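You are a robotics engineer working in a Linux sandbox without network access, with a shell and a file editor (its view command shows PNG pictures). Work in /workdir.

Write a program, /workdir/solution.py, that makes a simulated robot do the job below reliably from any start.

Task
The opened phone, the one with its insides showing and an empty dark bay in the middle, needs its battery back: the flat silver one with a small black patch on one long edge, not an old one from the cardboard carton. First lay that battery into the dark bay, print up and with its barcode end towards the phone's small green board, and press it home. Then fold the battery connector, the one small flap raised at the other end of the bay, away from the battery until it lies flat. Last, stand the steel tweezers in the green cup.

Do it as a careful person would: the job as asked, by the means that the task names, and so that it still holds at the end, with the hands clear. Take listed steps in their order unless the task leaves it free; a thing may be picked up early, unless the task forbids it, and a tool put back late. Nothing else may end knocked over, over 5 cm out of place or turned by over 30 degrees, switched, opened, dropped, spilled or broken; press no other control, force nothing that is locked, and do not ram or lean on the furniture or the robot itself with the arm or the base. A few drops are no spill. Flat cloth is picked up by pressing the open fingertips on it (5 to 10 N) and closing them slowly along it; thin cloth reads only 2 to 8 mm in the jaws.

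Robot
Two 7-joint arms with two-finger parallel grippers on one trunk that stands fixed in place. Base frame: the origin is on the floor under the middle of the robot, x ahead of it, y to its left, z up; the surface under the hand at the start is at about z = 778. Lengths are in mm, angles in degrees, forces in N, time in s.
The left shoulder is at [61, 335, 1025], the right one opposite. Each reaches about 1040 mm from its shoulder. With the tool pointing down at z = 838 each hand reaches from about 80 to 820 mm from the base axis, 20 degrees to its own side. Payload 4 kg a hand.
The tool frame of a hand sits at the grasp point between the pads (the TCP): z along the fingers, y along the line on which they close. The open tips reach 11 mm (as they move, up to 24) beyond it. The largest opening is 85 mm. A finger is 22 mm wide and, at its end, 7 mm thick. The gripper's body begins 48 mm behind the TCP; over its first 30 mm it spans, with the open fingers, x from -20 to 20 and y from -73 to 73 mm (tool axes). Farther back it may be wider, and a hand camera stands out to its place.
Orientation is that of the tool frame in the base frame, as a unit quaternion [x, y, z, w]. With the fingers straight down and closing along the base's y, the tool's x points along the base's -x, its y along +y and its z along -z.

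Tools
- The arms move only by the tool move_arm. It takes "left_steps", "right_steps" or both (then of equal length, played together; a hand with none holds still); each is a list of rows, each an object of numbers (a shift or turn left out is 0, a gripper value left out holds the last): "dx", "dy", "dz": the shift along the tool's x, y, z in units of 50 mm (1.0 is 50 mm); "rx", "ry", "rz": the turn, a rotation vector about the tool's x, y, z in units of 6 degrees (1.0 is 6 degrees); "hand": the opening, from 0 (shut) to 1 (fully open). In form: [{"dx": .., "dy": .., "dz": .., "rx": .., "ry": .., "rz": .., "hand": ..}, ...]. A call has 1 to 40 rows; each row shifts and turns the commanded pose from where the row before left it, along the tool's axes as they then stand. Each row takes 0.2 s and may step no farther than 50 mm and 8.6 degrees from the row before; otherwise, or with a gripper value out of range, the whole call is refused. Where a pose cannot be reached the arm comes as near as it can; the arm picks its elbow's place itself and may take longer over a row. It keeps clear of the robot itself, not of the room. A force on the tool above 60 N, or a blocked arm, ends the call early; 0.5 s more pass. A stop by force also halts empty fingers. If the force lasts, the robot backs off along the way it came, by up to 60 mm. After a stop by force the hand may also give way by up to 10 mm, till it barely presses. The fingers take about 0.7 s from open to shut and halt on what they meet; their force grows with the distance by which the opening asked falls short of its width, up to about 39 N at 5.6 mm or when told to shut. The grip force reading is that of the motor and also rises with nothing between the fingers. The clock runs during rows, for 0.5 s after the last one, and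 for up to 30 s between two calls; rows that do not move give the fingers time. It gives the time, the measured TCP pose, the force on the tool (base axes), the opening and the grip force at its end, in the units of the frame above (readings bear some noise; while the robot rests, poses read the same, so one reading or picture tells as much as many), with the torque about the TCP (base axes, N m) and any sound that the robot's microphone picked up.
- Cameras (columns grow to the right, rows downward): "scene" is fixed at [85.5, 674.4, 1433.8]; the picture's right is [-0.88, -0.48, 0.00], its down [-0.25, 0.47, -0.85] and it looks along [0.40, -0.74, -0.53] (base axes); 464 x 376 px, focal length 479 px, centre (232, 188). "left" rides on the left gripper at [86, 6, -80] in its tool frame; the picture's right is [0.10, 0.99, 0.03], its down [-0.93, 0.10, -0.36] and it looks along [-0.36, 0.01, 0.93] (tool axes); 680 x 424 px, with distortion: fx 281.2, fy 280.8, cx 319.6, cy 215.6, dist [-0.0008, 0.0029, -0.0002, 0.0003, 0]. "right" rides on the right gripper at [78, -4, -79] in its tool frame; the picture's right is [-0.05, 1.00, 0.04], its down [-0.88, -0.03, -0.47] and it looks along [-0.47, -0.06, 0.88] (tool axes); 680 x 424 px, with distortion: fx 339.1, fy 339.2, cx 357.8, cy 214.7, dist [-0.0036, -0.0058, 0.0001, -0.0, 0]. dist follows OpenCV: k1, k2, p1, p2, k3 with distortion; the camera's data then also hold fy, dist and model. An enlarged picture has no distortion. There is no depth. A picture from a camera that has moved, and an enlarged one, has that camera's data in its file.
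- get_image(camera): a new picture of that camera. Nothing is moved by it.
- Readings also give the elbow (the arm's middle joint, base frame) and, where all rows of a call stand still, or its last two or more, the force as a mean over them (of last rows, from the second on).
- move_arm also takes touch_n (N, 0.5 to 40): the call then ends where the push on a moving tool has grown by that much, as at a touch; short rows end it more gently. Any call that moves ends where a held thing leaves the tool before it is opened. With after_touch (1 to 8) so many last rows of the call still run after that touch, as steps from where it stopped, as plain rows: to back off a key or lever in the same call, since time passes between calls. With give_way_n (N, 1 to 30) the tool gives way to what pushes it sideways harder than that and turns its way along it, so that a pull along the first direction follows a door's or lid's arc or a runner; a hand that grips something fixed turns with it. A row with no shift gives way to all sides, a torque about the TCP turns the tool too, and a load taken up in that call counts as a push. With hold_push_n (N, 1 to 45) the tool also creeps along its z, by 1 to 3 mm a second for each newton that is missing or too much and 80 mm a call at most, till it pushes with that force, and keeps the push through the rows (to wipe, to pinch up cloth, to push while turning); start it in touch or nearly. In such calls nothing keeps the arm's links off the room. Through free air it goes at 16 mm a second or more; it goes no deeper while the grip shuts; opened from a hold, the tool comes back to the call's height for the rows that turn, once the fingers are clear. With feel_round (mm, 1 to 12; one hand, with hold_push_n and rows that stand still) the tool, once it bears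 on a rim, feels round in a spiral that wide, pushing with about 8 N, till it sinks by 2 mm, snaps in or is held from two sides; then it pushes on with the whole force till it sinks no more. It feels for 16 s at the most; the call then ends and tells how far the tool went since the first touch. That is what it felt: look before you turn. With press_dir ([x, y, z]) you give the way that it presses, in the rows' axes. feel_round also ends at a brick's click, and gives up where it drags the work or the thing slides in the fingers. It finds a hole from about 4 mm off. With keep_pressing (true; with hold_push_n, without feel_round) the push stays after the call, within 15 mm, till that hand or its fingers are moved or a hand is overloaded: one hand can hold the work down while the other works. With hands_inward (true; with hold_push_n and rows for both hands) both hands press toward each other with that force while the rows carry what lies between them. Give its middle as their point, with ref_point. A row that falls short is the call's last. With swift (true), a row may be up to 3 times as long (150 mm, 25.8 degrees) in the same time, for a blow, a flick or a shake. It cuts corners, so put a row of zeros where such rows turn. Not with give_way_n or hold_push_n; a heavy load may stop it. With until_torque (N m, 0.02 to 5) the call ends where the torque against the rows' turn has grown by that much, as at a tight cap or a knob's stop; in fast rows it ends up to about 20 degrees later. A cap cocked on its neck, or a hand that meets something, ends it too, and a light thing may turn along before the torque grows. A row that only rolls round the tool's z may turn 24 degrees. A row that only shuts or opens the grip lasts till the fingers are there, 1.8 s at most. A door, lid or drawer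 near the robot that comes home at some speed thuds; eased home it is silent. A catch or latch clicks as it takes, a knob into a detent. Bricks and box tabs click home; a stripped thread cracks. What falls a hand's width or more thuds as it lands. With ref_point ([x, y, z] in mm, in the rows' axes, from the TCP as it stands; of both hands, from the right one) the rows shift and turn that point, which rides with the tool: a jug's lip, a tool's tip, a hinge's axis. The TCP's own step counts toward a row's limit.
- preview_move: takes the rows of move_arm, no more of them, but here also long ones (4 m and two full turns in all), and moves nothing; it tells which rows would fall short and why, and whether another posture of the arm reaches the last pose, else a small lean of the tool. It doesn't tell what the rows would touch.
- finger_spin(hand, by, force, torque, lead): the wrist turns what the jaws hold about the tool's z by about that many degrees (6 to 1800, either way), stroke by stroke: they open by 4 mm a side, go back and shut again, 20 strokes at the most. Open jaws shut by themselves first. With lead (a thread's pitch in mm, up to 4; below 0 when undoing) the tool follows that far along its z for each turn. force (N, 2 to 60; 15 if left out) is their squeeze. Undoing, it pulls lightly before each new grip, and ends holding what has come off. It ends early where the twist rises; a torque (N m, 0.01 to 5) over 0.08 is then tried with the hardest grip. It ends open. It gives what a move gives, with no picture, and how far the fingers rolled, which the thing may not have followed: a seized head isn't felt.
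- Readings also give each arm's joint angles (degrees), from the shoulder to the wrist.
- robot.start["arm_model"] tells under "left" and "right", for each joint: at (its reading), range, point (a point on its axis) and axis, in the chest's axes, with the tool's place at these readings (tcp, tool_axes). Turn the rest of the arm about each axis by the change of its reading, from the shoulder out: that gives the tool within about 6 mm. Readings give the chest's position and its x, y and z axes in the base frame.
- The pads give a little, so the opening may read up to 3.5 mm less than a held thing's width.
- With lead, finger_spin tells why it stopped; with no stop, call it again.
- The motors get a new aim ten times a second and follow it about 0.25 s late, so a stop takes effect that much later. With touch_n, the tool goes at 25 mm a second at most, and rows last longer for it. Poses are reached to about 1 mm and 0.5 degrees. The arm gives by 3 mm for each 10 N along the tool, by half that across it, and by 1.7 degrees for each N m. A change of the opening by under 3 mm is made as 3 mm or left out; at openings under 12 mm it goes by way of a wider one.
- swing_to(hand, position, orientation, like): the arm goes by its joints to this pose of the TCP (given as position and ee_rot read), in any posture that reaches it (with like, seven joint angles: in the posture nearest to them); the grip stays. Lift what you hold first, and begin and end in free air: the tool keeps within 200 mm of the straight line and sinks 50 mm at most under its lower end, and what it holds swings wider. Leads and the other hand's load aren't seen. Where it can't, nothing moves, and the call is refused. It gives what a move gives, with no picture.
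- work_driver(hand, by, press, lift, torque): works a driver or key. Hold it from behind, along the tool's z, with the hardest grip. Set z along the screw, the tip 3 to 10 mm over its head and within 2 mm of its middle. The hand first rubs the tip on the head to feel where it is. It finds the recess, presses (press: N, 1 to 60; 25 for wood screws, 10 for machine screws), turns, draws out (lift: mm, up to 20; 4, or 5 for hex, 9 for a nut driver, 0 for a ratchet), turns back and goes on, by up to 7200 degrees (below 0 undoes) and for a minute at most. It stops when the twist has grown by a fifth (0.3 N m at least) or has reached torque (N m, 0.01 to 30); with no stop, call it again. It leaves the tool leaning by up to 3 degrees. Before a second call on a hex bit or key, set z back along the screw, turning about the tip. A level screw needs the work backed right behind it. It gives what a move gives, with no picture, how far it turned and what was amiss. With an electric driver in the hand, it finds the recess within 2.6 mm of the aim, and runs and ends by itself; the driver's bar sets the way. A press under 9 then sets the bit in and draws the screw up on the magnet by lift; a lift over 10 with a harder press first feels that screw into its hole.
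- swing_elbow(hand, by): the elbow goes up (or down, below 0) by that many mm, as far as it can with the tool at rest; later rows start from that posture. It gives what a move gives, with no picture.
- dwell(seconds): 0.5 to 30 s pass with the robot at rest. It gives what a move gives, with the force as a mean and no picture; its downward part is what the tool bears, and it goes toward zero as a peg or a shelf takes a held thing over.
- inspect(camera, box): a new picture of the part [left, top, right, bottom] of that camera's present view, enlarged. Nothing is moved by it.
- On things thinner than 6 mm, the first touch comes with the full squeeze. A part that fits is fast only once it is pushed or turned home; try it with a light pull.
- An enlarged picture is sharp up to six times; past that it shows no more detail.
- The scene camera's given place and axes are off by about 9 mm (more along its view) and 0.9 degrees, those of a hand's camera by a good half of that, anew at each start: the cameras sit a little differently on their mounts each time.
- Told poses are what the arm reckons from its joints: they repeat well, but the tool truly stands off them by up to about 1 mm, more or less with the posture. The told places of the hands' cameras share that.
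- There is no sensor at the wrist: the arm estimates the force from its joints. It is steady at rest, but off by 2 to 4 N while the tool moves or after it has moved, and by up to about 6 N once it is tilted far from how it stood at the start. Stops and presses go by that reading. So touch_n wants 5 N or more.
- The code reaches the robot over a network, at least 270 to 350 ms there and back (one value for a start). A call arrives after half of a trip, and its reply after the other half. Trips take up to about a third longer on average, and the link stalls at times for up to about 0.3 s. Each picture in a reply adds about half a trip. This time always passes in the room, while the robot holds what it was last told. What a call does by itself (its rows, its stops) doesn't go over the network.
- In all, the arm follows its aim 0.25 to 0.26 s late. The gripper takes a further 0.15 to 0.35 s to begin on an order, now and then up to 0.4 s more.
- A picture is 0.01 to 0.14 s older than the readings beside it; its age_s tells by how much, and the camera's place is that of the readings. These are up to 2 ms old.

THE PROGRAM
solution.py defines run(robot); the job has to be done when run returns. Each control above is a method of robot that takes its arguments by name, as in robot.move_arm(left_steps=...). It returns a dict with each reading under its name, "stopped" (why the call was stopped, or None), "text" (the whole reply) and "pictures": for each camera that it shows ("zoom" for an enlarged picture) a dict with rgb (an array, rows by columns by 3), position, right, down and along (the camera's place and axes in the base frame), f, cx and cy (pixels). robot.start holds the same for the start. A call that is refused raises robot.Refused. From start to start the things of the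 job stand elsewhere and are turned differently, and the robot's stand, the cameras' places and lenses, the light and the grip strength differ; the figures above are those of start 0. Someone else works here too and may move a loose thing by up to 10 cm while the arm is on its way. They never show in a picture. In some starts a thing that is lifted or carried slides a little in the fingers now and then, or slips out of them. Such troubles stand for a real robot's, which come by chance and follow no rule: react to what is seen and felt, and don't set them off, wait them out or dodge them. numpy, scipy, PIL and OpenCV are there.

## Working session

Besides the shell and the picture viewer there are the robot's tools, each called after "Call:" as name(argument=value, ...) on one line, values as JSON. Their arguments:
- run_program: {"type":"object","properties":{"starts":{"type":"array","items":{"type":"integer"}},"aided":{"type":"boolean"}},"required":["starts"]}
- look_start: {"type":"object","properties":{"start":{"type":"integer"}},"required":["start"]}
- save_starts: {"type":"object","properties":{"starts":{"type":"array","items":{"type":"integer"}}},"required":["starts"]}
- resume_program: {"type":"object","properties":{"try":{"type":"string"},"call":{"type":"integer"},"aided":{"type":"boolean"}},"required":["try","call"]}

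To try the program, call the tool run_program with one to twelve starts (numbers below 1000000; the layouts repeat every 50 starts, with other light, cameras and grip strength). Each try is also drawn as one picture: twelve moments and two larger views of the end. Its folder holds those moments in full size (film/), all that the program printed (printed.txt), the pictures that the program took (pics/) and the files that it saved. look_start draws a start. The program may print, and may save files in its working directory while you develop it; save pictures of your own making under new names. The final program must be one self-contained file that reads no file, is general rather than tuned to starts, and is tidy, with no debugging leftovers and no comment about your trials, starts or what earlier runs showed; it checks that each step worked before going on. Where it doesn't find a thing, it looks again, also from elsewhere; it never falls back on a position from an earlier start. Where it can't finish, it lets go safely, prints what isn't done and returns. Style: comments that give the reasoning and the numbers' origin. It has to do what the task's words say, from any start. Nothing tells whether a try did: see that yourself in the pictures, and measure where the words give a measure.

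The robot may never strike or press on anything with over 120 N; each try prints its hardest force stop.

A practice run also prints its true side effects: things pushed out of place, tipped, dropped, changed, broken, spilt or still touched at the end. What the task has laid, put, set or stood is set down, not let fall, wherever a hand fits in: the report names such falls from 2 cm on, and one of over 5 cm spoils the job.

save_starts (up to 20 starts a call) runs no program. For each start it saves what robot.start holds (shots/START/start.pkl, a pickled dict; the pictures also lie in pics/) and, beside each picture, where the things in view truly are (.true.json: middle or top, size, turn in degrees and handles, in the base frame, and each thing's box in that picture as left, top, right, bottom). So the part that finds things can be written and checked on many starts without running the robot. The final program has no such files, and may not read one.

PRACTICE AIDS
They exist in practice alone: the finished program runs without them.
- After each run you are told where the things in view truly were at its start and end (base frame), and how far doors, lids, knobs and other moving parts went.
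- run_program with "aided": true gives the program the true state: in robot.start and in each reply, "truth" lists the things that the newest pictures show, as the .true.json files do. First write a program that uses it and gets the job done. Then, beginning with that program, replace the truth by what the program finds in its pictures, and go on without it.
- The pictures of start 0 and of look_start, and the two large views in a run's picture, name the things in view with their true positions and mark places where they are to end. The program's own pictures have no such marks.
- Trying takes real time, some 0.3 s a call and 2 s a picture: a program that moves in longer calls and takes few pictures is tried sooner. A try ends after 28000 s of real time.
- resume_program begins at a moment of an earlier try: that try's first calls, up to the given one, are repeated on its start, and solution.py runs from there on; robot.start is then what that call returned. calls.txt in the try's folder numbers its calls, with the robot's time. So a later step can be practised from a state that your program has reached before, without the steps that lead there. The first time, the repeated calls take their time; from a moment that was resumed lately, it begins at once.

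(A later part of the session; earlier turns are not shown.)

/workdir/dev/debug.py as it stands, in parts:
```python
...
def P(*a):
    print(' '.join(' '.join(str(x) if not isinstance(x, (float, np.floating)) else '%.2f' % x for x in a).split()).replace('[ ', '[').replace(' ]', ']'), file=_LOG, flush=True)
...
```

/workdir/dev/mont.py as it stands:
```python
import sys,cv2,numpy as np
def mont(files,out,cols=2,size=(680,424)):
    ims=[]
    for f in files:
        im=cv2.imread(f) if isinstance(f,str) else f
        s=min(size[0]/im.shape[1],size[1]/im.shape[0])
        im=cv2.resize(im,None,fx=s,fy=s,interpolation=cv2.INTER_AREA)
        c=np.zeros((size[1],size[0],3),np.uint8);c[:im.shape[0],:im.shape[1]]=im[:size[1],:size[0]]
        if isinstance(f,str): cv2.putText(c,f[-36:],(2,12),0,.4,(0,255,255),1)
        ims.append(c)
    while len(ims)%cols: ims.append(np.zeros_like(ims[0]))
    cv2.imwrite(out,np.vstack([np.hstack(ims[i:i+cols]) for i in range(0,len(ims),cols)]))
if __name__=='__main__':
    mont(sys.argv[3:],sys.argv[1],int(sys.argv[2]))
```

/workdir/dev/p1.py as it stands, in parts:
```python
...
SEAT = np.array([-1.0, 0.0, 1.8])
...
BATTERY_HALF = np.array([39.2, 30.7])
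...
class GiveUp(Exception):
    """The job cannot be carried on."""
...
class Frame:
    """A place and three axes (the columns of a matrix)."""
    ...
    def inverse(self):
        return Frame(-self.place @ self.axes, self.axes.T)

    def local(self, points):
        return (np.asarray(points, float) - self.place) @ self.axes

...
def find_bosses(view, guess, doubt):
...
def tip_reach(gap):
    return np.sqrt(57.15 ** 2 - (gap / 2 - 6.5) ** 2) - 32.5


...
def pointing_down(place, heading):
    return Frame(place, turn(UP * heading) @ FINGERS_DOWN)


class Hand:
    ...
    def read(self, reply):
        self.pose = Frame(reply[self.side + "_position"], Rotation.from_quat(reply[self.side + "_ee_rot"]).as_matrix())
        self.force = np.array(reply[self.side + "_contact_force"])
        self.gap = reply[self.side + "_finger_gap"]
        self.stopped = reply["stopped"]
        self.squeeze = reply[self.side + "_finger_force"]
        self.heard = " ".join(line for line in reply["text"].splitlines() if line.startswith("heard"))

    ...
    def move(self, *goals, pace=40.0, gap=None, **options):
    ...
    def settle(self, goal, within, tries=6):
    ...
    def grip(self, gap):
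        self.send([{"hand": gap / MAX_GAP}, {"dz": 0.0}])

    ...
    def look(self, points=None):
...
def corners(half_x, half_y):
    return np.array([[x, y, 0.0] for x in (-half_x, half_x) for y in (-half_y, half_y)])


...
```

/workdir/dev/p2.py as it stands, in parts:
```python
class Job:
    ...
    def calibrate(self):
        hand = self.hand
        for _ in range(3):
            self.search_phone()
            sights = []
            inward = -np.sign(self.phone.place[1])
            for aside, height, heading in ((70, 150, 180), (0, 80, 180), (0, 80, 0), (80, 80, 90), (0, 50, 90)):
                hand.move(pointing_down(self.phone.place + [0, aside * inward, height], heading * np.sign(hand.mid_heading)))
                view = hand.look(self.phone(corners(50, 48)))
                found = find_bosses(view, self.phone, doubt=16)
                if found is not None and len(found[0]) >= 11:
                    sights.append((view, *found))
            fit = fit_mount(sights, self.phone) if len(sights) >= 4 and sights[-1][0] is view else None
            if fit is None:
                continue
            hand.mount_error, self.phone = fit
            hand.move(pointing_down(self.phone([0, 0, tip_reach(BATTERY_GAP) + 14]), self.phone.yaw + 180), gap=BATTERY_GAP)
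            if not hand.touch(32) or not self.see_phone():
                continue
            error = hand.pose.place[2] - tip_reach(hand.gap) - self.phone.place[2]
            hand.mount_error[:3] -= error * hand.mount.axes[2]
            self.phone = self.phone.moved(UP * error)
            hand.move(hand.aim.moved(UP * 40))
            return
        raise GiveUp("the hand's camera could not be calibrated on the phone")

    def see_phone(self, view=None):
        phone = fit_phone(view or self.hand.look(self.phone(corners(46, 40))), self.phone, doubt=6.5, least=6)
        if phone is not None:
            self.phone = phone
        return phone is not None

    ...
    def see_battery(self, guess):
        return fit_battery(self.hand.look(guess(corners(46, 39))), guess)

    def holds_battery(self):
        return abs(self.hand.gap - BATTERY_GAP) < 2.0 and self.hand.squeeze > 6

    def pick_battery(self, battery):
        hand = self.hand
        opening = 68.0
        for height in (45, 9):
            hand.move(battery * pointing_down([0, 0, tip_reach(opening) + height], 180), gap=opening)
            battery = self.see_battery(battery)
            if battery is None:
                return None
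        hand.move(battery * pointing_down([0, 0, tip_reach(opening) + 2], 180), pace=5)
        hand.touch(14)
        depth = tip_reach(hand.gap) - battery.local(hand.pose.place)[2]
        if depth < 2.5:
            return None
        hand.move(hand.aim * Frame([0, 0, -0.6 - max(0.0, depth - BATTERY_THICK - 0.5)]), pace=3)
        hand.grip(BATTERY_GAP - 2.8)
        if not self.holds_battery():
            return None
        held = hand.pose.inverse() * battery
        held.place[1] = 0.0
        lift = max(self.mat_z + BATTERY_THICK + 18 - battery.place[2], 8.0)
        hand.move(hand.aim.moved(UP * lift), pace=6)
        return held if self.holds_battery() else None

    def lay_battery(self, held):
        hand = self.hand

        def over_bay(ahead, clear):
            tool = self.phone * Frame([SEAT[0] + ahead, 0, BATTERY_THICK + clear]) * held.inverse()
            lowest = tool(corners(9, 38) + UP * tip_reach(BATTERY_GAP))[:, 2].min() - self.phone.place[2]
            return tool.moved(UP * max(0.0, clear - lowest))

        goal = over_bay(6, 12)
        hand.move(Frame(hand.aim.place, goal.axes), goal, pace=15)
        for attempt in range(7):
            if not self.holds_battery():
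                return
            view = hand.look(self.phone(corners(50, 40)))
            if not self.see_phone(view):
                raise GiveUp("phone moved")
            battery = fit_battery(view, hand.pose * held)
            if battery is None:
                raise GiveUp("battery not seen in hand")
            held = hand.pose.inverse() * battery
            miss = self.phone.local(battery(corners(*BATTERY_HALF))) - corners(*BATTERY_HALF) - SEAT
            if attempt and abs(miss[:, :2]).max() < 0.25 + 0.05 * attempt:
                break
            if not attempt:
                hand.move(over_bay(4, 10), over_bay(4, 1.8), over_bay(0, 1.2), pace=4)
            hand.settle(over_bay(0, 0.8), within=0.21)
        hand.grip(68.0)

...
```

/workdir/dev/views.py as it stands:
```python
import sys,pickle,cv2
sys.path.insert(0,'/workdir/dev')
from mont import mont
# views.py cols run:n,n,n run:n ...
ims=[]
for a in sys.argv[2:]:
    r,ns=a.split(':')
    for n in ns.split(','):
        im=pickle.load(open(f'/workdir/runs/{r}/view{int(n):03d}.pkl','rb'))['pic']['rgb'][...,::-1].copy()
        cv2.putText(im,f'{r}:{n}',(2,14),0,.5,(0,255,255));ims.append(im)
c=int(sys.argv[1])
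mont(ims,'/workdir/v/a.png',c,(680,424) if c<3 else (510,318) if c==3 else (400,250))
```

View /workdir/v/a.png

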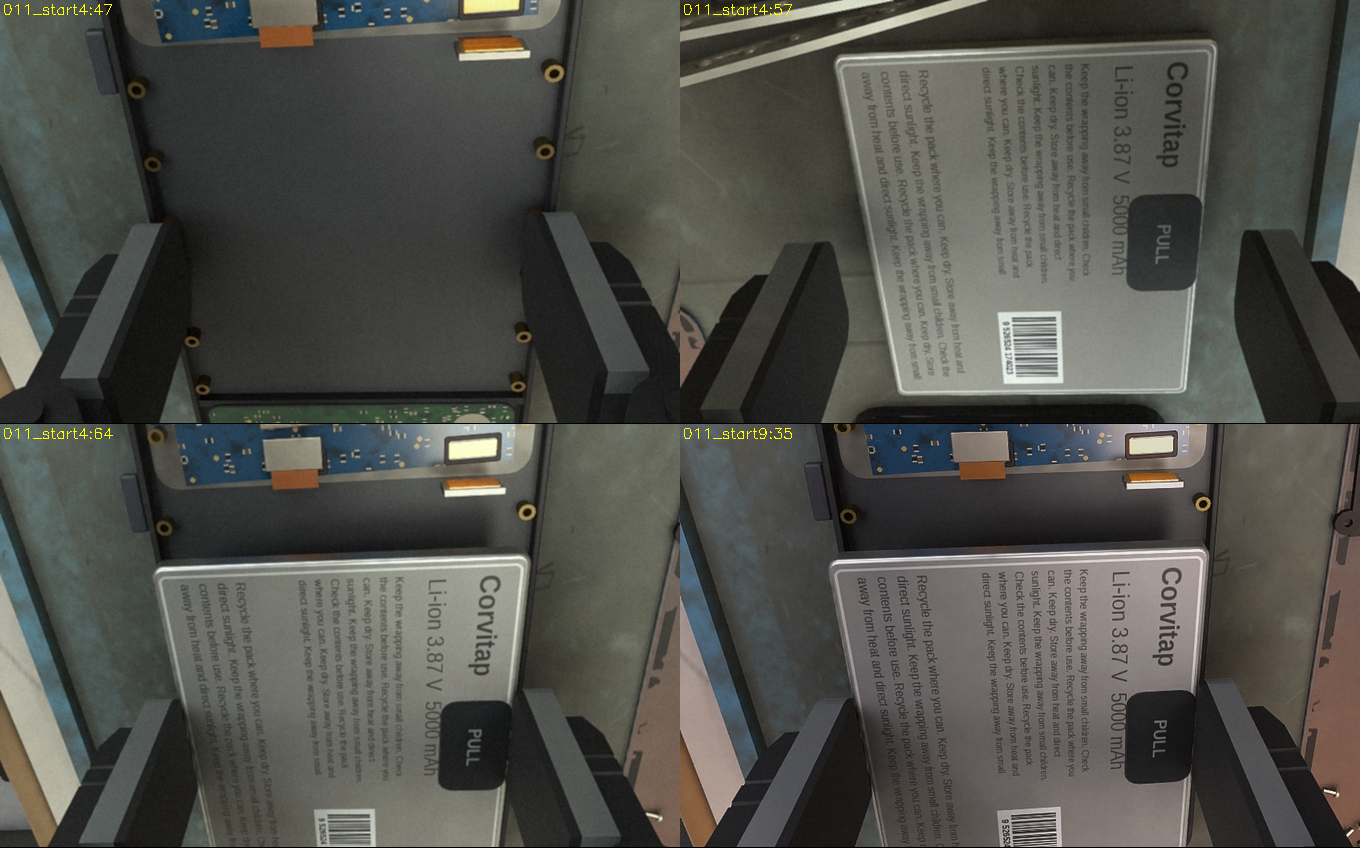

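```bash
cd /workdir && dev/lg 009_start16 170 | head -40; python3 dev/views.py 2 009_start16:9,15,18,30
```

```text
#3 r t51 [451.0, 14.7, 802.1] F [1.4, -0.7, 0.5] g 67.10 0.10
#4 r t52 [450.8, 14.7, 802.3] F [1.6, -0.8, 1.3] g 61.90 18.20
#5 r t54 [450.6, 14.6, 802.4] F [1.7, -0.6, 0.7] g 61.90 38.90
depth 3.52
fit_battery view6 <450.90 14.40 787.00 y-91.80 t0.00> -> <450.67 14.22 787.15 y-92.02 t0.07>
0.95
held <-0.40 0.11 15.25 y-179.60 t0.16>
#7 r t56 [450.7, 14.5, 820.5] F [0.1, -0.7, -0.9] g 61.90 38.40
#8 r t59 [459.6, 121.4, 819.8] F [1.1, 0.3, -0.9] g 61.90 38.50
fit_phone view9 <460.35 119.96 788.18 y-90.62 t0.00> -> None
fit_battery view9 <459.68 121.02 804.55 y-90.48 t0.07> -> <459.77 120.99 804.38 y-90.52 t0.25>
0.66 held <-0.43 0.20 15.42 y-179.56 t0.14> rel <-1.02 -0.59 16.20 y0.10 t0.25>
#10 r t61 [460.2, 121.4, 809.5] F [1.2, 0.5, -1.0] g 61.90 39.00
fit_phone view11 <460.35 119.96 788.18 y-90.62 t0.00> -> <460.21 119.98 788.33 y-90.63 t0.00>
fit_battery view11 <460.33 120.99 794.08 y-90.52 t0.36> -> <460.20 120.88 794.49 y-90.52 t0.04>
0.93 held <-0.55 0.07 15.01 y-179.56 t0.27> rel <-0.90 -0.01 6.15 y0.11 t0.04>
#12 r t63 [460.3, 121.5, 809.4] F [1.4, 0.4, -1.3] g 61.90 38.30
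fit_phone view13 <460.21 119.98 788.33 y-90.63 t0.00> -> <460.17 119.94 788.30 y-90.62 t0.00>
fit_battery view13 <460.35 120.98 794.39 y-90.52 t0.17> -> <460.26 120.94 794.13 y-90.49 t0.05>
0.93 held <-0.59 -0.02 15.27 y-179.59 t0.15> rel <-1.00 0.08 5.83 y0.12 t0.05>
#14 r t65 [460.3, 121.5, 809.3] F [1.2, 0.7, -1.3] g 61.90 38.50
fit_phone view15 <460.17 119.94 788.30 y-90.62 t0.00> -> None
fit_battery view15 <460.26 120.94 794.03 y-90.49 t0.05> -> <460.26 120.94 794.13 y-90.52 t0.03>
0.93 held <-0.58 -0.01 15.17 y-179.56 t0.13> rel <-1.01 0.08 5.83 y0.10 t0.03>
#16 r t66 [460.3, 121.5, 809.1] F [1.3, 0.4, -1.5] g 61.90 37.50
#17 r t69 [459.9, 121.2, 807.7] F [0.7, 0.2, -1.0] g 61.90 38.60 stopped in row 10 (right hand): TOUCH's li
below rim -0.20
fit_phone view18 <460.17 119.94 788.30 y-90.62 t0.00> -> <460.16 120.06 788.64 y-90.65 t0.00>
fit_battery view18 <459.86 120.64 792.53 y-91.08 t0.03> -> <459.90 120.79 792.61 y-90.99 t0.10>
0.93 rel <-0.72 -0.27 3.97 y-0.34 t0.10>
#19 r t71 [460.0, 121.2, 807.7] F [0.8, -0.1, -1.4] g 68.00 0.00
#20 r t73 [460.7, 121.1, 837.7] F [-0.2, -0.2, 1.5] g 68.00 0.00
fit_phone view21 <460.16 120.06 788.64 y-90.65 t0.00> -> <460.12 120.19 788.50 y-90.67 t0.00>
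fit_battery view21 <459.90 120.79 790.61 y-90.99 t0.10> -> <459.86 120.92 790.32 y-90.57 t0.05>
0.92 rel <-0.72 -0.26 1.81 y0.10 t0.05>
{'name': 'phone battery', 'centre': [460.0, 120.0, 788.0], 'size': [79.0, 62.0, 4.0], 'yaw': -91.0, 'tilt': 0, 'foot_top_z': [786.0, 790.0]}
#22 r t75 [459.8, 121.6, 821.2] F [2.0, 0.0, -0.5] g 0.00 31.80
#23 r t78 [459.8, 121.7, 814.4] F [-0.2, -1.3, 0.3] g 0.00 30.50 heard: snap stopped in row 8 (right hand): TOUCH's lin
top 1.62
#24 r t80 [459.9, 121.9, 814.3] F [-2.5, -3.8, 9.3] g 0.00 29.90
```

View /workdir/v/a.png

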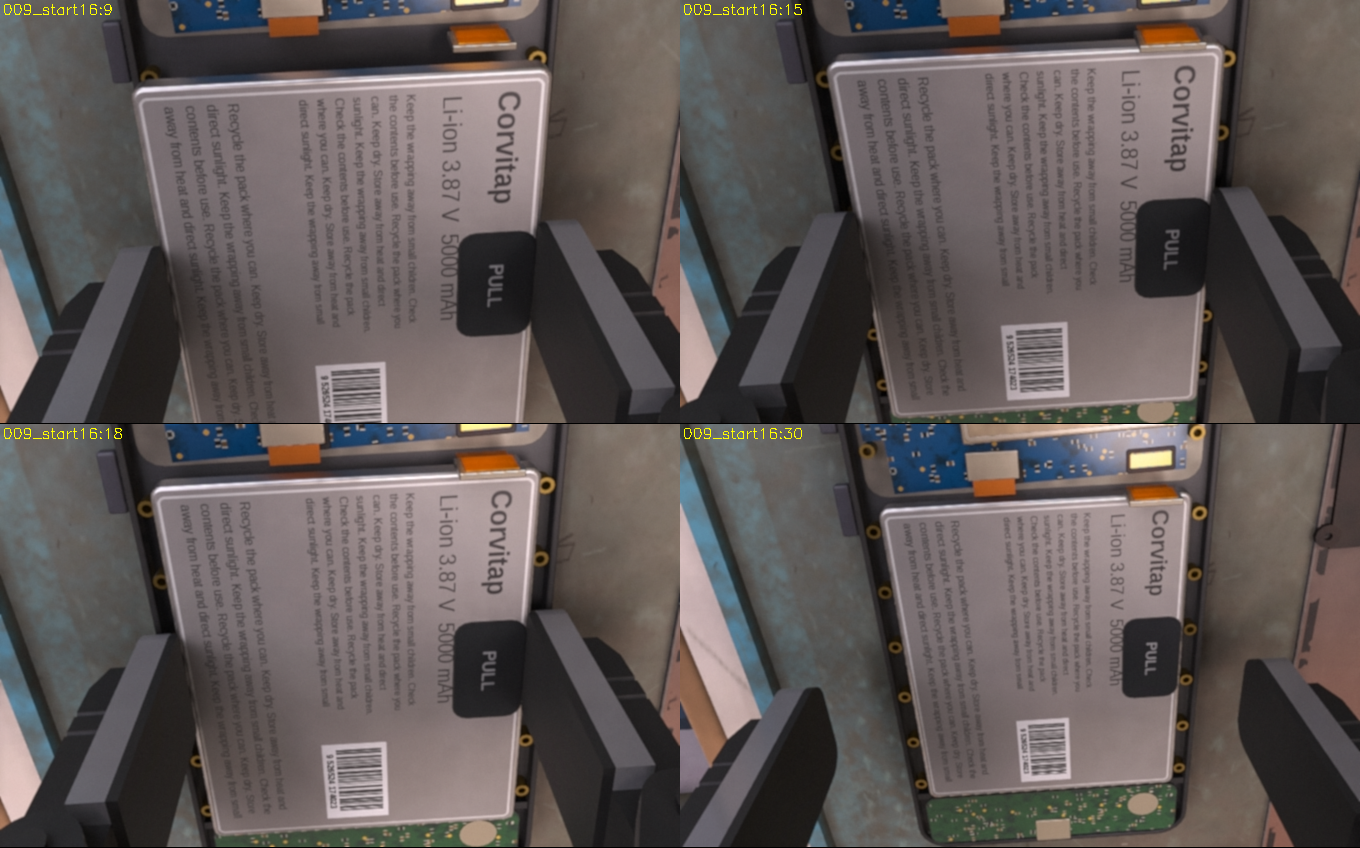

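```bash
cd /workdir && python3 - <<'E'
s=open('dev/p2.py').read()
s=s.replace("""view = hand.look(self.phone(corners(50, 48)))
                found = find_bosses(view, self.phone, doubt=16)""","""view = hand.look(self.phone(corners(62, 60)))
                found = find_bosses(view, self.phone, doubt=26)""")
s=s.replace("""        hand.move(battery * pointing_down([0, 0, tip_reach(opening) + 2], 180), pace=5)
""","""        above = battery * pointing_down([0, 0, tip_reach(opening) + 2], 180)
        hand.move(above, pace=5)
        hand.settle(above, within=0.7)
""")
a=s.index("        goal = over_bay(6, 12)");b=s.index("        hand.grip(68.0)")
s=s[:a]+"""        goal = over_bay(48, 12)
        hand.move(Frame(hand.aim.place, goal.axes), goal, pace=15)
        if not self.see_phone():
            raise GiveUp("phone moved")
        for attempt in range(7):
            if not self.holds_battery():
                return
            battery = self.see_battery(hand.pose * held)
            if battery is None:
                raise GiveUp("battery not seen in hand")
            held = hand.pose.inverse() * battery
            miss = self.phone.local(battery(corners(*BATTERY_HALF))) - corners(*BATTERY_HALF) - SEAT
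            P('held', held, 'miss', miss)
            if attempt and abs(miss[:, :2]).max() < 0.25 + 0.05 * attempt:
                break
            if not attempt:
                hand.move(over_bay(4, 10), over_bay(4, 1.8), over_bay(0, 1.2), pace=4)
            hand.settle(over_bay(0, 0.8), within=0.21)
"""+s[b:]
open('dev/p2.py','w').write(s)
E
cat > mk.sh <<'E'
cd /workdir; cat dev/p1.py dev/p2.py $1 dev/debug.py > solution.py; python3 -m py_compile solution.py
E
bash mk.sh
```

```text
(no output)
```

Call:
run_program(starts=[4,5,9], aided=true)

```text
start 4: the program ran to its end; ended at 170 s after 96 calls; force stops 0; side effects: none; picture: runs/012_start4/film.png
truly, at the start (base frame, mm): opened phone middle [420.0, 60.0, 779.0], turned -93.0 degrees; battery connector middle [444.0, 79.0, 787.0], turned to 88.1 degrees (shut 0.0, open 100.0); steel tweezers middle [443.0, -110.0, 781.0], turned 8.0 degrees; green cup middle [862.0, -46.0, 808.0], turned 19.0 degrees; taped camera module middle [409.0, 263.0, 893.0], turned -1.0 degrees; soldering iron middle [341.0, -281.0, 847.0], turned -175.0 degrees; blue sticker middle [361.0, 267.0, 862.0], turned -1.0 degrees; lens sticker strip middle [457.0, 265.0, 857.0], turned -1.0 degrees; green display box middle [513.0, 329.0, 887.0], turned -91.0 degrees; carded battery middle [508.0, 403.0, 938.0], turned -141.0 degrees; flat black brush middle [451.0, -235.0, 787.0], turned 20.0 degrees; cleaning toothbrush middle [431.0, -197.0, 785.0], turned -3.0 degrees; pink precision screwdriver middle [440.0, -172.0, 783.0], turned 178.0 degrees; grey precision screwdriver middle [415.0, -152.0, 784.0], turned -172.0 degrees; old battery middle [430.0, -326.0, 802.0], turned -1.0 degrees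; soldering iron stand middle [376.0, -277.0, 814.0], turned -93.0 degrees
truly, at the end (base frame, mm): opened phone middle [420.0, 60.0, 779.0], turned -93.0 degrees; steel tweezers middle [875.0, -39.0, 834.0], turned -138.0 degrees; green cup middle [861.0, -47.0, 808.0], turned 19.0 degrees; steel tweezers leg middle [871.0, -34.0, 835.0], turned to -0.0 degrees (shut 0.0, open 5.0); masking tape roll middle [717.0, -10.0, 793.0], turned -91.0 degrees; blue phone middle [713.0, 1.0, 778.0], turned -91.0 degrees; white cable box middle [756.0, -226.0, 789.0], turned -108.0 degrees; thin tape roll middle [607.0, -150.0, 793.0], turned -92.0 degrees; carded battery middle [508.0, 403.0, 938.0], turned -141.0 degrees; clear phone case middle [592.0, -55.0, 783.0], turned -92.0 degrees; ribbon cable middle [575.0, -108.0, 779.0], turned -94.0 degrees; phone middle frame middle [558.0, -10.0, 790.0], turned -93.0 degrees; charging flex cable middle [576.0, -173.0, 780.0], turned -91.0 degrees; black charger middle [566.0, -198.0, 786.0], turned 9.0 degrees; dead circuit board middle [608.0, 70.0, 778.0], turned -91.0 degrees; glue tube middle [560.0, -271.0, 815.0], turned 15.0 degrees
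truly, parts that move: battery connector turns from 0 (shut) to 100 (open) degrees: 88.1 at the start, -0 to 88.1 on the way, -0 at the end; grey screwdriver swivel cap turns from 0 (shut) to 360 (open) degrees: 0 at the start, 0 to 0 on the way, 0 at the end; display connector turns from 0 (shut) to 100 (open) degrees: -0 at the start, -0 to -0 on the way, -0 at the end; phone power key slides from 0 (shut) to 1 (open) mm: -0 at the start, -0 to -0 on the way, -0 at the end; phone volume key slides from 0 (shut) to 1 (open) mm: -0 at the start, -0 to -0 on the way, -0 at the end; steel tweezers leg turns from 0 (shut) to 5 (open) degrees: -0 at the start, -0 to 5.1 on the way, -0 at the end; pink screwdriver swivel cap turns from 0 (shut) to 360 (open) degrees: 0.1 at the start, 0.1 to 0.1 on the way, 0.1 at the end; sim tray catch slides from 0 (shut) to 1 (open) mm: -0 at the start, -0 to -0 on the way, -0 at the end

start 5: the program ran to its end; ended at 180 s after 101 calls; force stops 0; side effects: none; picture: runs/012_start5/film.png
truly, at the start (base frame, mm): opened phone middle [454.0, 145.0, 777.0], turned -90.0 degrees; battery connector middle [476.0, 164.0, 785.0], turned to 93.5 degrees (shut 0.0, open 100.0); steel tweezers middle [495.0, -27.0, 778.0], turned 16.0 degrees; green cup middle [981.0, -18.0, 806.0], turned 68.0 degrees; taped camera module middle [432.0, 347.0, 891.0], turned 2.0 degrees; carded battery middle [525.0, 488.0, 936.0], turned -119.0 degrees; blue sticker middle [384.0, 349.0, 860.0], turned 2.0 degrees; green display box middle [533.0, 418.0, 888.0], turned -88.0 degrees; lens sticker strip middle [480.0, 351.0, 854.0], turned 2.0 degrees; soldering iron middle [391.0, -199.0, 845.0], turned -172.0 degrees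; green display box middle [533.0, 418.0, 846.0], turned -88.0 degrees; green display box middle [533.0, 419.0, 805.0], turned -88.0 degrees; screen protector pack middle [546.0, 310.0, 784.0], turned -87.0 degrees; pry card middle [431.0, 249.0, 774.0], turned -8.0 degrees; old battery middle [482.0, -240.0, 800.0], turned 2.0 degrees; old battery middle [485.0, -245.0, 800.0], turned 2.0 degrees
truly, at the end (base frame, mm): opened phone middle [453.0, 144.0, 777.0], turned -90.0 degrees; steel tweezers middle [496.0, -27.0, 778.0], turned 15.0 degrees; green cup middle [981.0, -18.0, 806.0], turned 68.0 degrees; white cable box middle [847.0, -181.0, 789.0], turned -34.0 degrees; carded battery middle [525.0, 488.0, 936.0], turned -119.0 degrees; masking tape roll middle [761.0, 92.0, 790.0], turned -87.0 degrees; blue phone middle [755.0, 101.0, 775.0], turned -87.0 degrees; thin tape roll middle [651.0, -55.0, 790.0], turned -89.0 degrees; taped camera module middle [432.0, 347.0, 891.0], turned 2.0 degrees; green display box middle [533.0, 418.0, 888.0], turned -88.0 degrees; blue sticker middle [384.0, 349.0, 860.0], turned 2.0 degrees; charging flex cable middle [620.0, -80.0, 777.0], turned -88.0 degrees; glue tube middle [610.0, -178.0, 813.0], turned 18.0 degrees; ribbon cable middle [617.0, -15.0, 777.0], turned -91.0 degrees; clear phone case middle [631.0, 39.0, 781.0], turned -89.0 degrees; lens sticker strip middle [480.0, 351.0, 854.0], turned 2.0 degrees
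truly, parts that move: battery connector turns from 0 (shut) to 100 (open) degrees: 93.5 at the start, -0 to 93.5 on the way, -0 at the end; steel tweezers leg turns from 0 (shut) to 5 (open) degrees: -0 at the start, -0 to -0 on the way, -0 at the end; grey screwdriver swivel cap turns from 0 (shut) to 360 (open) degrees: 0 at the start, 0 to 0.7 on the way, -0 at the end; phone power key slides from 0 (shut) to 1 (open) mm: -0 at the start, -0 to -0 on the way, -0 at the end; display connector turns from 0 (shut) to 100 (open) degrees: -0 at the start, -0 to -0 on the way, -0 at the end; phone volume key slides from 0 (shut) to 1 (open) mm: -0 at the start, -0 to -0 on the way, -0 at the end; sim tray catch slides from 0 (shut) to 1 (open) mm: -0 at the start, -0 to -0 on the way, -0 at the end; pink screwdriver swivel cap turns from 0 (shut) to 360 (open) degrees: 0.1 at the start, 0.1 to 0.1 on the way, 0.1 at the end

start 9: the program ran to its end; ended at 173 s after 93 calls; force stops 0; side effects: none; picture: runs/012_start9/film.png
truly, at the start (base frame, mm): opened phone middle [479.0, 91.0, 780.0], turned -95.0 degrees; battery connector middle [503.0, 109.0, 788.0], turned to 88.6 degrees (shut 0.0, open 100.0); steel tweezers middle [505.0, -76.0, 782.0], turned 13.0 degrees; green cup middle [902.0, -317.0, 809.0], turned 169.0 degrees; soldering iron middle [387.0, -246.0, 848.0], turned -177.0 degrees; taped camera module middle [474.0, 294.0, 894.0], turned -3.0 degrees; blue sticker middle [427.0, 300.0, 864.0], turned -3.0 degrees; lens sticker strip middle [523.0, 294.0, 858.0], turned -3.0 degrees; soldering iron stand middle [422.0, -244.0, 815.0], turned -95.0 degrees; flat black brush middle [499.0, -204.0, 788.0], turned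 18.0 degrees; cleaning toothbrush middle [480.0, -166.0, 786.0], turned -5.0 degrees; grey precision screwdriver middle [466.0, -121.0, 786.0], turned -174.0 degrees; scrap circuit board middle [456.0, -210.0, 778.0], turned -94.0 degrees; old battery middle [474.0, -295.0, 803.0], turned -3.0 degrees; pink precision screwdriver middle [490.0, -141.0, 784.0], turned 176.0 degrees; charging port board middle [426.0, -216.0, 775.0], turned -93.0 degrees
truly, at the end (base frame, mm): opened phone middle [479.0, 91.0, 780.0], turned -95.0 degrees; steel tweezers middle [918.0, -319.0, 835.0], turned -175.0 degrees; green cup middle [902.0, -317.0, 809.0], turned 169.0 degrees; steel tweezers leg middle [918.0, -313.0, 836.0], turned to -0.0 degrees (shut 0.0, open 5.0); white cable box middle [791.0, -239.0, 793.0], turned -82.0 degrees; glue tube middle [606.0, -245.0, 817.0], turned 13.0 degrees; old screen middle [602.0, -363.0, 807.0], turned -3.0 degrees; old screen middle [601.0, -361.0, 803.0], turned -5.0 degrees; lilac cable box middle [623.0, -252.0, 790.0], turned -93.0 degrees; old screen middle [600.0, -363.0, 800.0], turned -2.0 degrees; old screen middle [600.0, -361.0, 796.0], turned -3.0 degrees; white charger middle [588.0, -308.0, 809.0], turned 119.0 degrees; old screen middle [598.0, -363.0, 792.0], turned -5.0 degrees; red plastic spudger middle [574.0, -347.0, 812.0], turned -21.0 degrees; old screen middle [598.0, -361.0, 788.0], turned -2.0 degrees; white charger middle [629.0, -457.0, 805.0], turned -33.0 degrees
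truly, parts that move: battery connector turns from 0 (shut) to 100 (open) degrees: 88.6 at the start, -0 to 88.6 on the way, -0 at the end; phone power key slides from 0 (shut) to 1 (open) mm: -0 at the start, -0 to -0 on the way, -0 at the end; display connector turns from 0 (shut) to 100 (open) degrees: -0 at the start, -0 to -0 on the way, -0 at the end; phone volume key slides from 0 (shut) to 1 (open) mm: -0 at the start, -0 to -0 on the way, -0 at the end; steel tweezers leg turns from 0 (shut) to 5 (open) degrees: -0 at the start, -0 to 5.1 on the way, -0 at the end; grey screwdriver swivel cap turns from 0 (shut) to 360 (open) degrees: 0 at the start, 0 to 0 on the way, -0 at the end; pink screwdriver swivel cap turns from 0 (shut) to 360 (open) degrees: 0.1 at the start, 0.1 to 0.1 on the way, 0.1 at the end
```

```bash
cd /workdir && dev/lg 012_start4 175 | sed -n '22,200p'
```

```text
#28 r t55 [404.9, -66.6, 807.2] F [0.0, 0.2, 1.0] g 68.40 0.10
fit_battery view29 <405.35 -66.40 780.84 y86.98 t0.34> -> <405.38 -66.68 780.33 y86.96 t0.35>
#30 r t57 [404.9, -67.1, 800.0] F [-0.8, 0.8, 0.9] g 68.40 0.00
#31 r t60 [405.7, -67.0, 792.6] F [-0.5, 0.1, 2.4] g 68.40 0.30 stopped in row 9 (right hand): TOUCH's lin
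#32 r t61 [405.6, -67.0, 793.8] F [-0.5, 0.5, 0.7] g 68.40 0.00
#33 r t63 [405.8, -66.8, 794.6] F [-0.6, -0.1, 1.6] g 61.90 17.90
#34 r t65 [405.2, -67.0, 811.2] F [-1.3, -0.4, -1.4] g 61.90 18.00
#35 r t72 [417.0, -7.5, 812.2] F [0.0, 0.5, -0.3] g 61.90 18.10
fit_phone view36 <419.27 39.56 781.06 y-92.96 t0.00> -> <418.83 39.53 781.23 y-92.96 t0.00>
fit_battery view37 <417.06 -7.53 797.93 y-93.29 t0.28> -> <416.82 -7.31 797.73 y-93.32 t0.39>
held <0.12 -0.25 14.47 y179.68 t0.11> miss [[47.69 0.66 14.84] [48.08 0.66 15.04] [47.68 0.17 14.37] [48.07 0.17 14.57]]
#38 r t77 [419.9, 39.7, 801.2] F [-1.0, 0.0, 0.4] g 61.90 18.20
#39 r t78 [419.1, 40.8, 801.2] F [-0.1, 0.1, -1.1] g 61.90 17.80
#40 r t80 [419.1, 40.7, 800.7] F [-1.5, 0.5, -0.2] g 61.90 17.50
#41 r t81 [419.2, 40.5, 801.7] F [-1.4, 0.4, 0.0] g 61.90 17.40
#42 r t82 [419.2, 40.5, 801.6] F [0.5, -0.3, -0.8] g 61.90 18.10
#43 r t83 [418.8, 40.3, 801.1] F [-1.3, 0.1, -1.4] g 61.90 17.70
#44 r t85 [418.7, 40.4, 800.7] F [-2.1, -0.6, 0.2] g 61.90 17.80
fit_battery view45 <418.43 40.43 786.23 y-92.92 t0.34> -> <418.70 40.73 786.02 y-92.88 t0.35>
held <0.43 0.00 14.68 y179.64 t0.06> miss [[-0.15 -0.24 2.79] [-0.23 -0.24 2.72] [-0.15 -0.13 3.26] [-0.23 -0.13 3.19]]
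#46 r t87 [418.7, 40.4, 800.7] F [-1.1, -0.1, 1.2] g 68.40 0.20
#47 r t88 [419.4, 40.6, 830.9] F [-1.1, 2.0, 0.7] g 68.40 0.10
#48 r t90 [419.2, 40.6, 830.9] F [-1.1, 2.1, 0.5] g 85.20 0.00
fit_phone view49 <418.83 39.53 781.23 y-92.96 t0.00> -> <419.06 39.63 781.28 y-93.01 t0.00>
fit_battery view49 <419.11 40.63 783.08 y-93.01 t0.00> -> <418.94 40.78 783.02 y-92.90 t0.18>
offset <-0.14 -0.18 -0.06 y0.11 t0.18>
#50 r t94 [419.0, 39.7, 811.3] F [-0.2, 0.0, 0.4] g 0.00 27.80
#51 r t96 [419.6, 39.9, 807.0] F [-1.4, -1.4, 0.7] g 0.00 27.10 heard: snap stopped in row 8 (right hand): TOUCH's lin
#52 r t99 [419.5, 40.0, 807.0] F [0.2, -0.6, 1.2] g 0.00 27.60 stopped in row 7 (right hand): TOUCH's lin
top 1.44
#53 r t100 [419.0, 40.1, 836.7] F [-0.8, -0.1, -0.4] g 0.00 27.80
#54 r t102 [419.1, 40.3, 837.0] F [-1.0, -0.1, -0.4] g 84.70 0.10
fit_phone view55 <419.06 39.63 781.28 y-93.01 t0.00> -> <419.07 39.41 781.61 y-93.09 t0.00>
fit_battery view55 <419.13 40.40 783.41 y-93.09 t0.00> -> <418.76 40.07 783.43 y-92.94 t0.14>
offset <0.36 -0.35 0.02 y0.15 t0.14>
#57 r t106 [442.4, 65.3, 821.0] F [-0.5, -0.1, 0.3] g 0.00 30.90
#58 r t107 [442.4, 64.5, 809.1] F [0.1, -0.5, 2.1] g 0.00 31.00
#59 r t108 [442.0, 65.4, 809.6] F [-0.2, -0.4, 1.8] g 0.00 30.70
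#60 r t112 [444.4, 88.3, 809.7] F [-0.7, -0.7, 0.2] g 0.00 30.60
#61 r t113 [443.1, 87.8, 809.7] F [0.2, -0.2, 1.2] g 0.00 30.00
#62 r t114 [444.0, 88.2, 809.4] F [-1.7, 0.3, 1.5] g 0.00 30.40
#63 r t117 [444.0, 88.7, 805.7] F [-0.3, 1.3, -0.2] g 0.00 30.20 heard: click stopped in row 7 (right hand): TOUCH's lin
top -0.19
#64 r t118 [443.9, 88.2, 835.8] F [0.4, 1.7, -0.7] g 0.00 30.40
#65 r t120 [444.0, 88.2, 835.4] F [-1.4, 0.8, 0.4] g 84.70 0.00
fit_phone view66 <419.07 39.41 781.61 y-93.09 t0.00> -> <419.15 39.73 781.26 y-93.08 t0.00>
fit_battery view66 <419.20 40.73 783.06 y-93.08 t0.00> -> <418.90 40.61 783.15 y-92.95 t0.16>
offset <0.13 -0.30 0.09 y0.12 t0.16>
#68 r t123 [443.9, 88.3, 928.1] F [-1.1, 0.9, -0.8] g 84.70 0.10
#69 r t125 [439.3, 29.6, 1028.5] F [-1.2, 0.9, -0.4] g 84.70 0.00
#72 r t128 [599.6, -71.1, 1049.8] F [-1.3, 1.4, 1.1] g 84.70 0.00
#75 r t131 [446.4, -113.3, 878.3] F [-0.6, -0.2, -0.4] g 84.70 0.10
#77 r t133 [421.5, -115.4, 827.6] F [0.3, 0.1, 0.5] g 84.70 0.10
#79 r t135 [402.1, -117.3, 815.4] F [0.2, -0.3, -0.3] g 23.50 0.00
#81 r t138 [401.7, -117.7, 800.0] F [-0.8, 1.3, 2.0] g 23.50 0.10 stopped in row 8 (right hand): TOUCH's lin
mat -0.07
#82 r t140 [402.4, -117.4, 801.1] F [-0.3, 0.0, -0.3] g 23.50 0.10
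#83 r t142 [402.3, -117.4, 801.1] F [-0.4, -0.1, -0.5] g 3.10 37.60
#84 r t143 [401.6, -117.3, 845.6] F [-1.3, 0.6, -1.3] g 3.10 37.40
#86 r t152 [559.8, -0.6, 949.9] F [-0.2, 1.0, -0.5] g 3.10 37.70
#87 r t155 [740.0, -91.0, 991.4] F [-1.2, 0.5, -2.8] g 3.10 37.50
#89 r t158 [875.0, -43.7, 970.6] F [0.1, -0.2, -2.1] g 3.10 37.50
#91 r t162 [865.2, -46.6, 894.6] F [-0.3, -0.2, -2.9] g 3.10 37.50
#92 r t164 [865.5, -46.4, 886.5] F [0.3, 0.1, 1.4] g 3.10 38.50 stopped in row 9 (right hand): TOUCH's lin
tips [-7.13 -4.64 6.19]
#93 r t166 [865.5, -46.4, 886.5] F [0.2, 0.3, 0.8] g 30.00 0.10
#94 r t168 [806.9, -67.8, 922.0] F [0.9, 0.4, -2.8] g 30.00 0.10
#95 r t170 [739.8, -90.5, 990.0] F [1.1, 0.3, -2.3] g 85.20 0.10
{'name': 'steel tweezers', 'centre': [875.0, -39.0, 834.0], 'size': [131.0, 7.0, 10.0], 'yaw': -138.0, 'tilt': 60, 'foot_top_z': [775.0, 893.0]}
{'name': 'green cup', 'centre': [861.0, -47.0, 808.0], 'size': [60.0, 58.0, 70.0], 'yaw': 19.0, 'tilt': 0, 'foot_top_z': [773.0, 843.0]}
```

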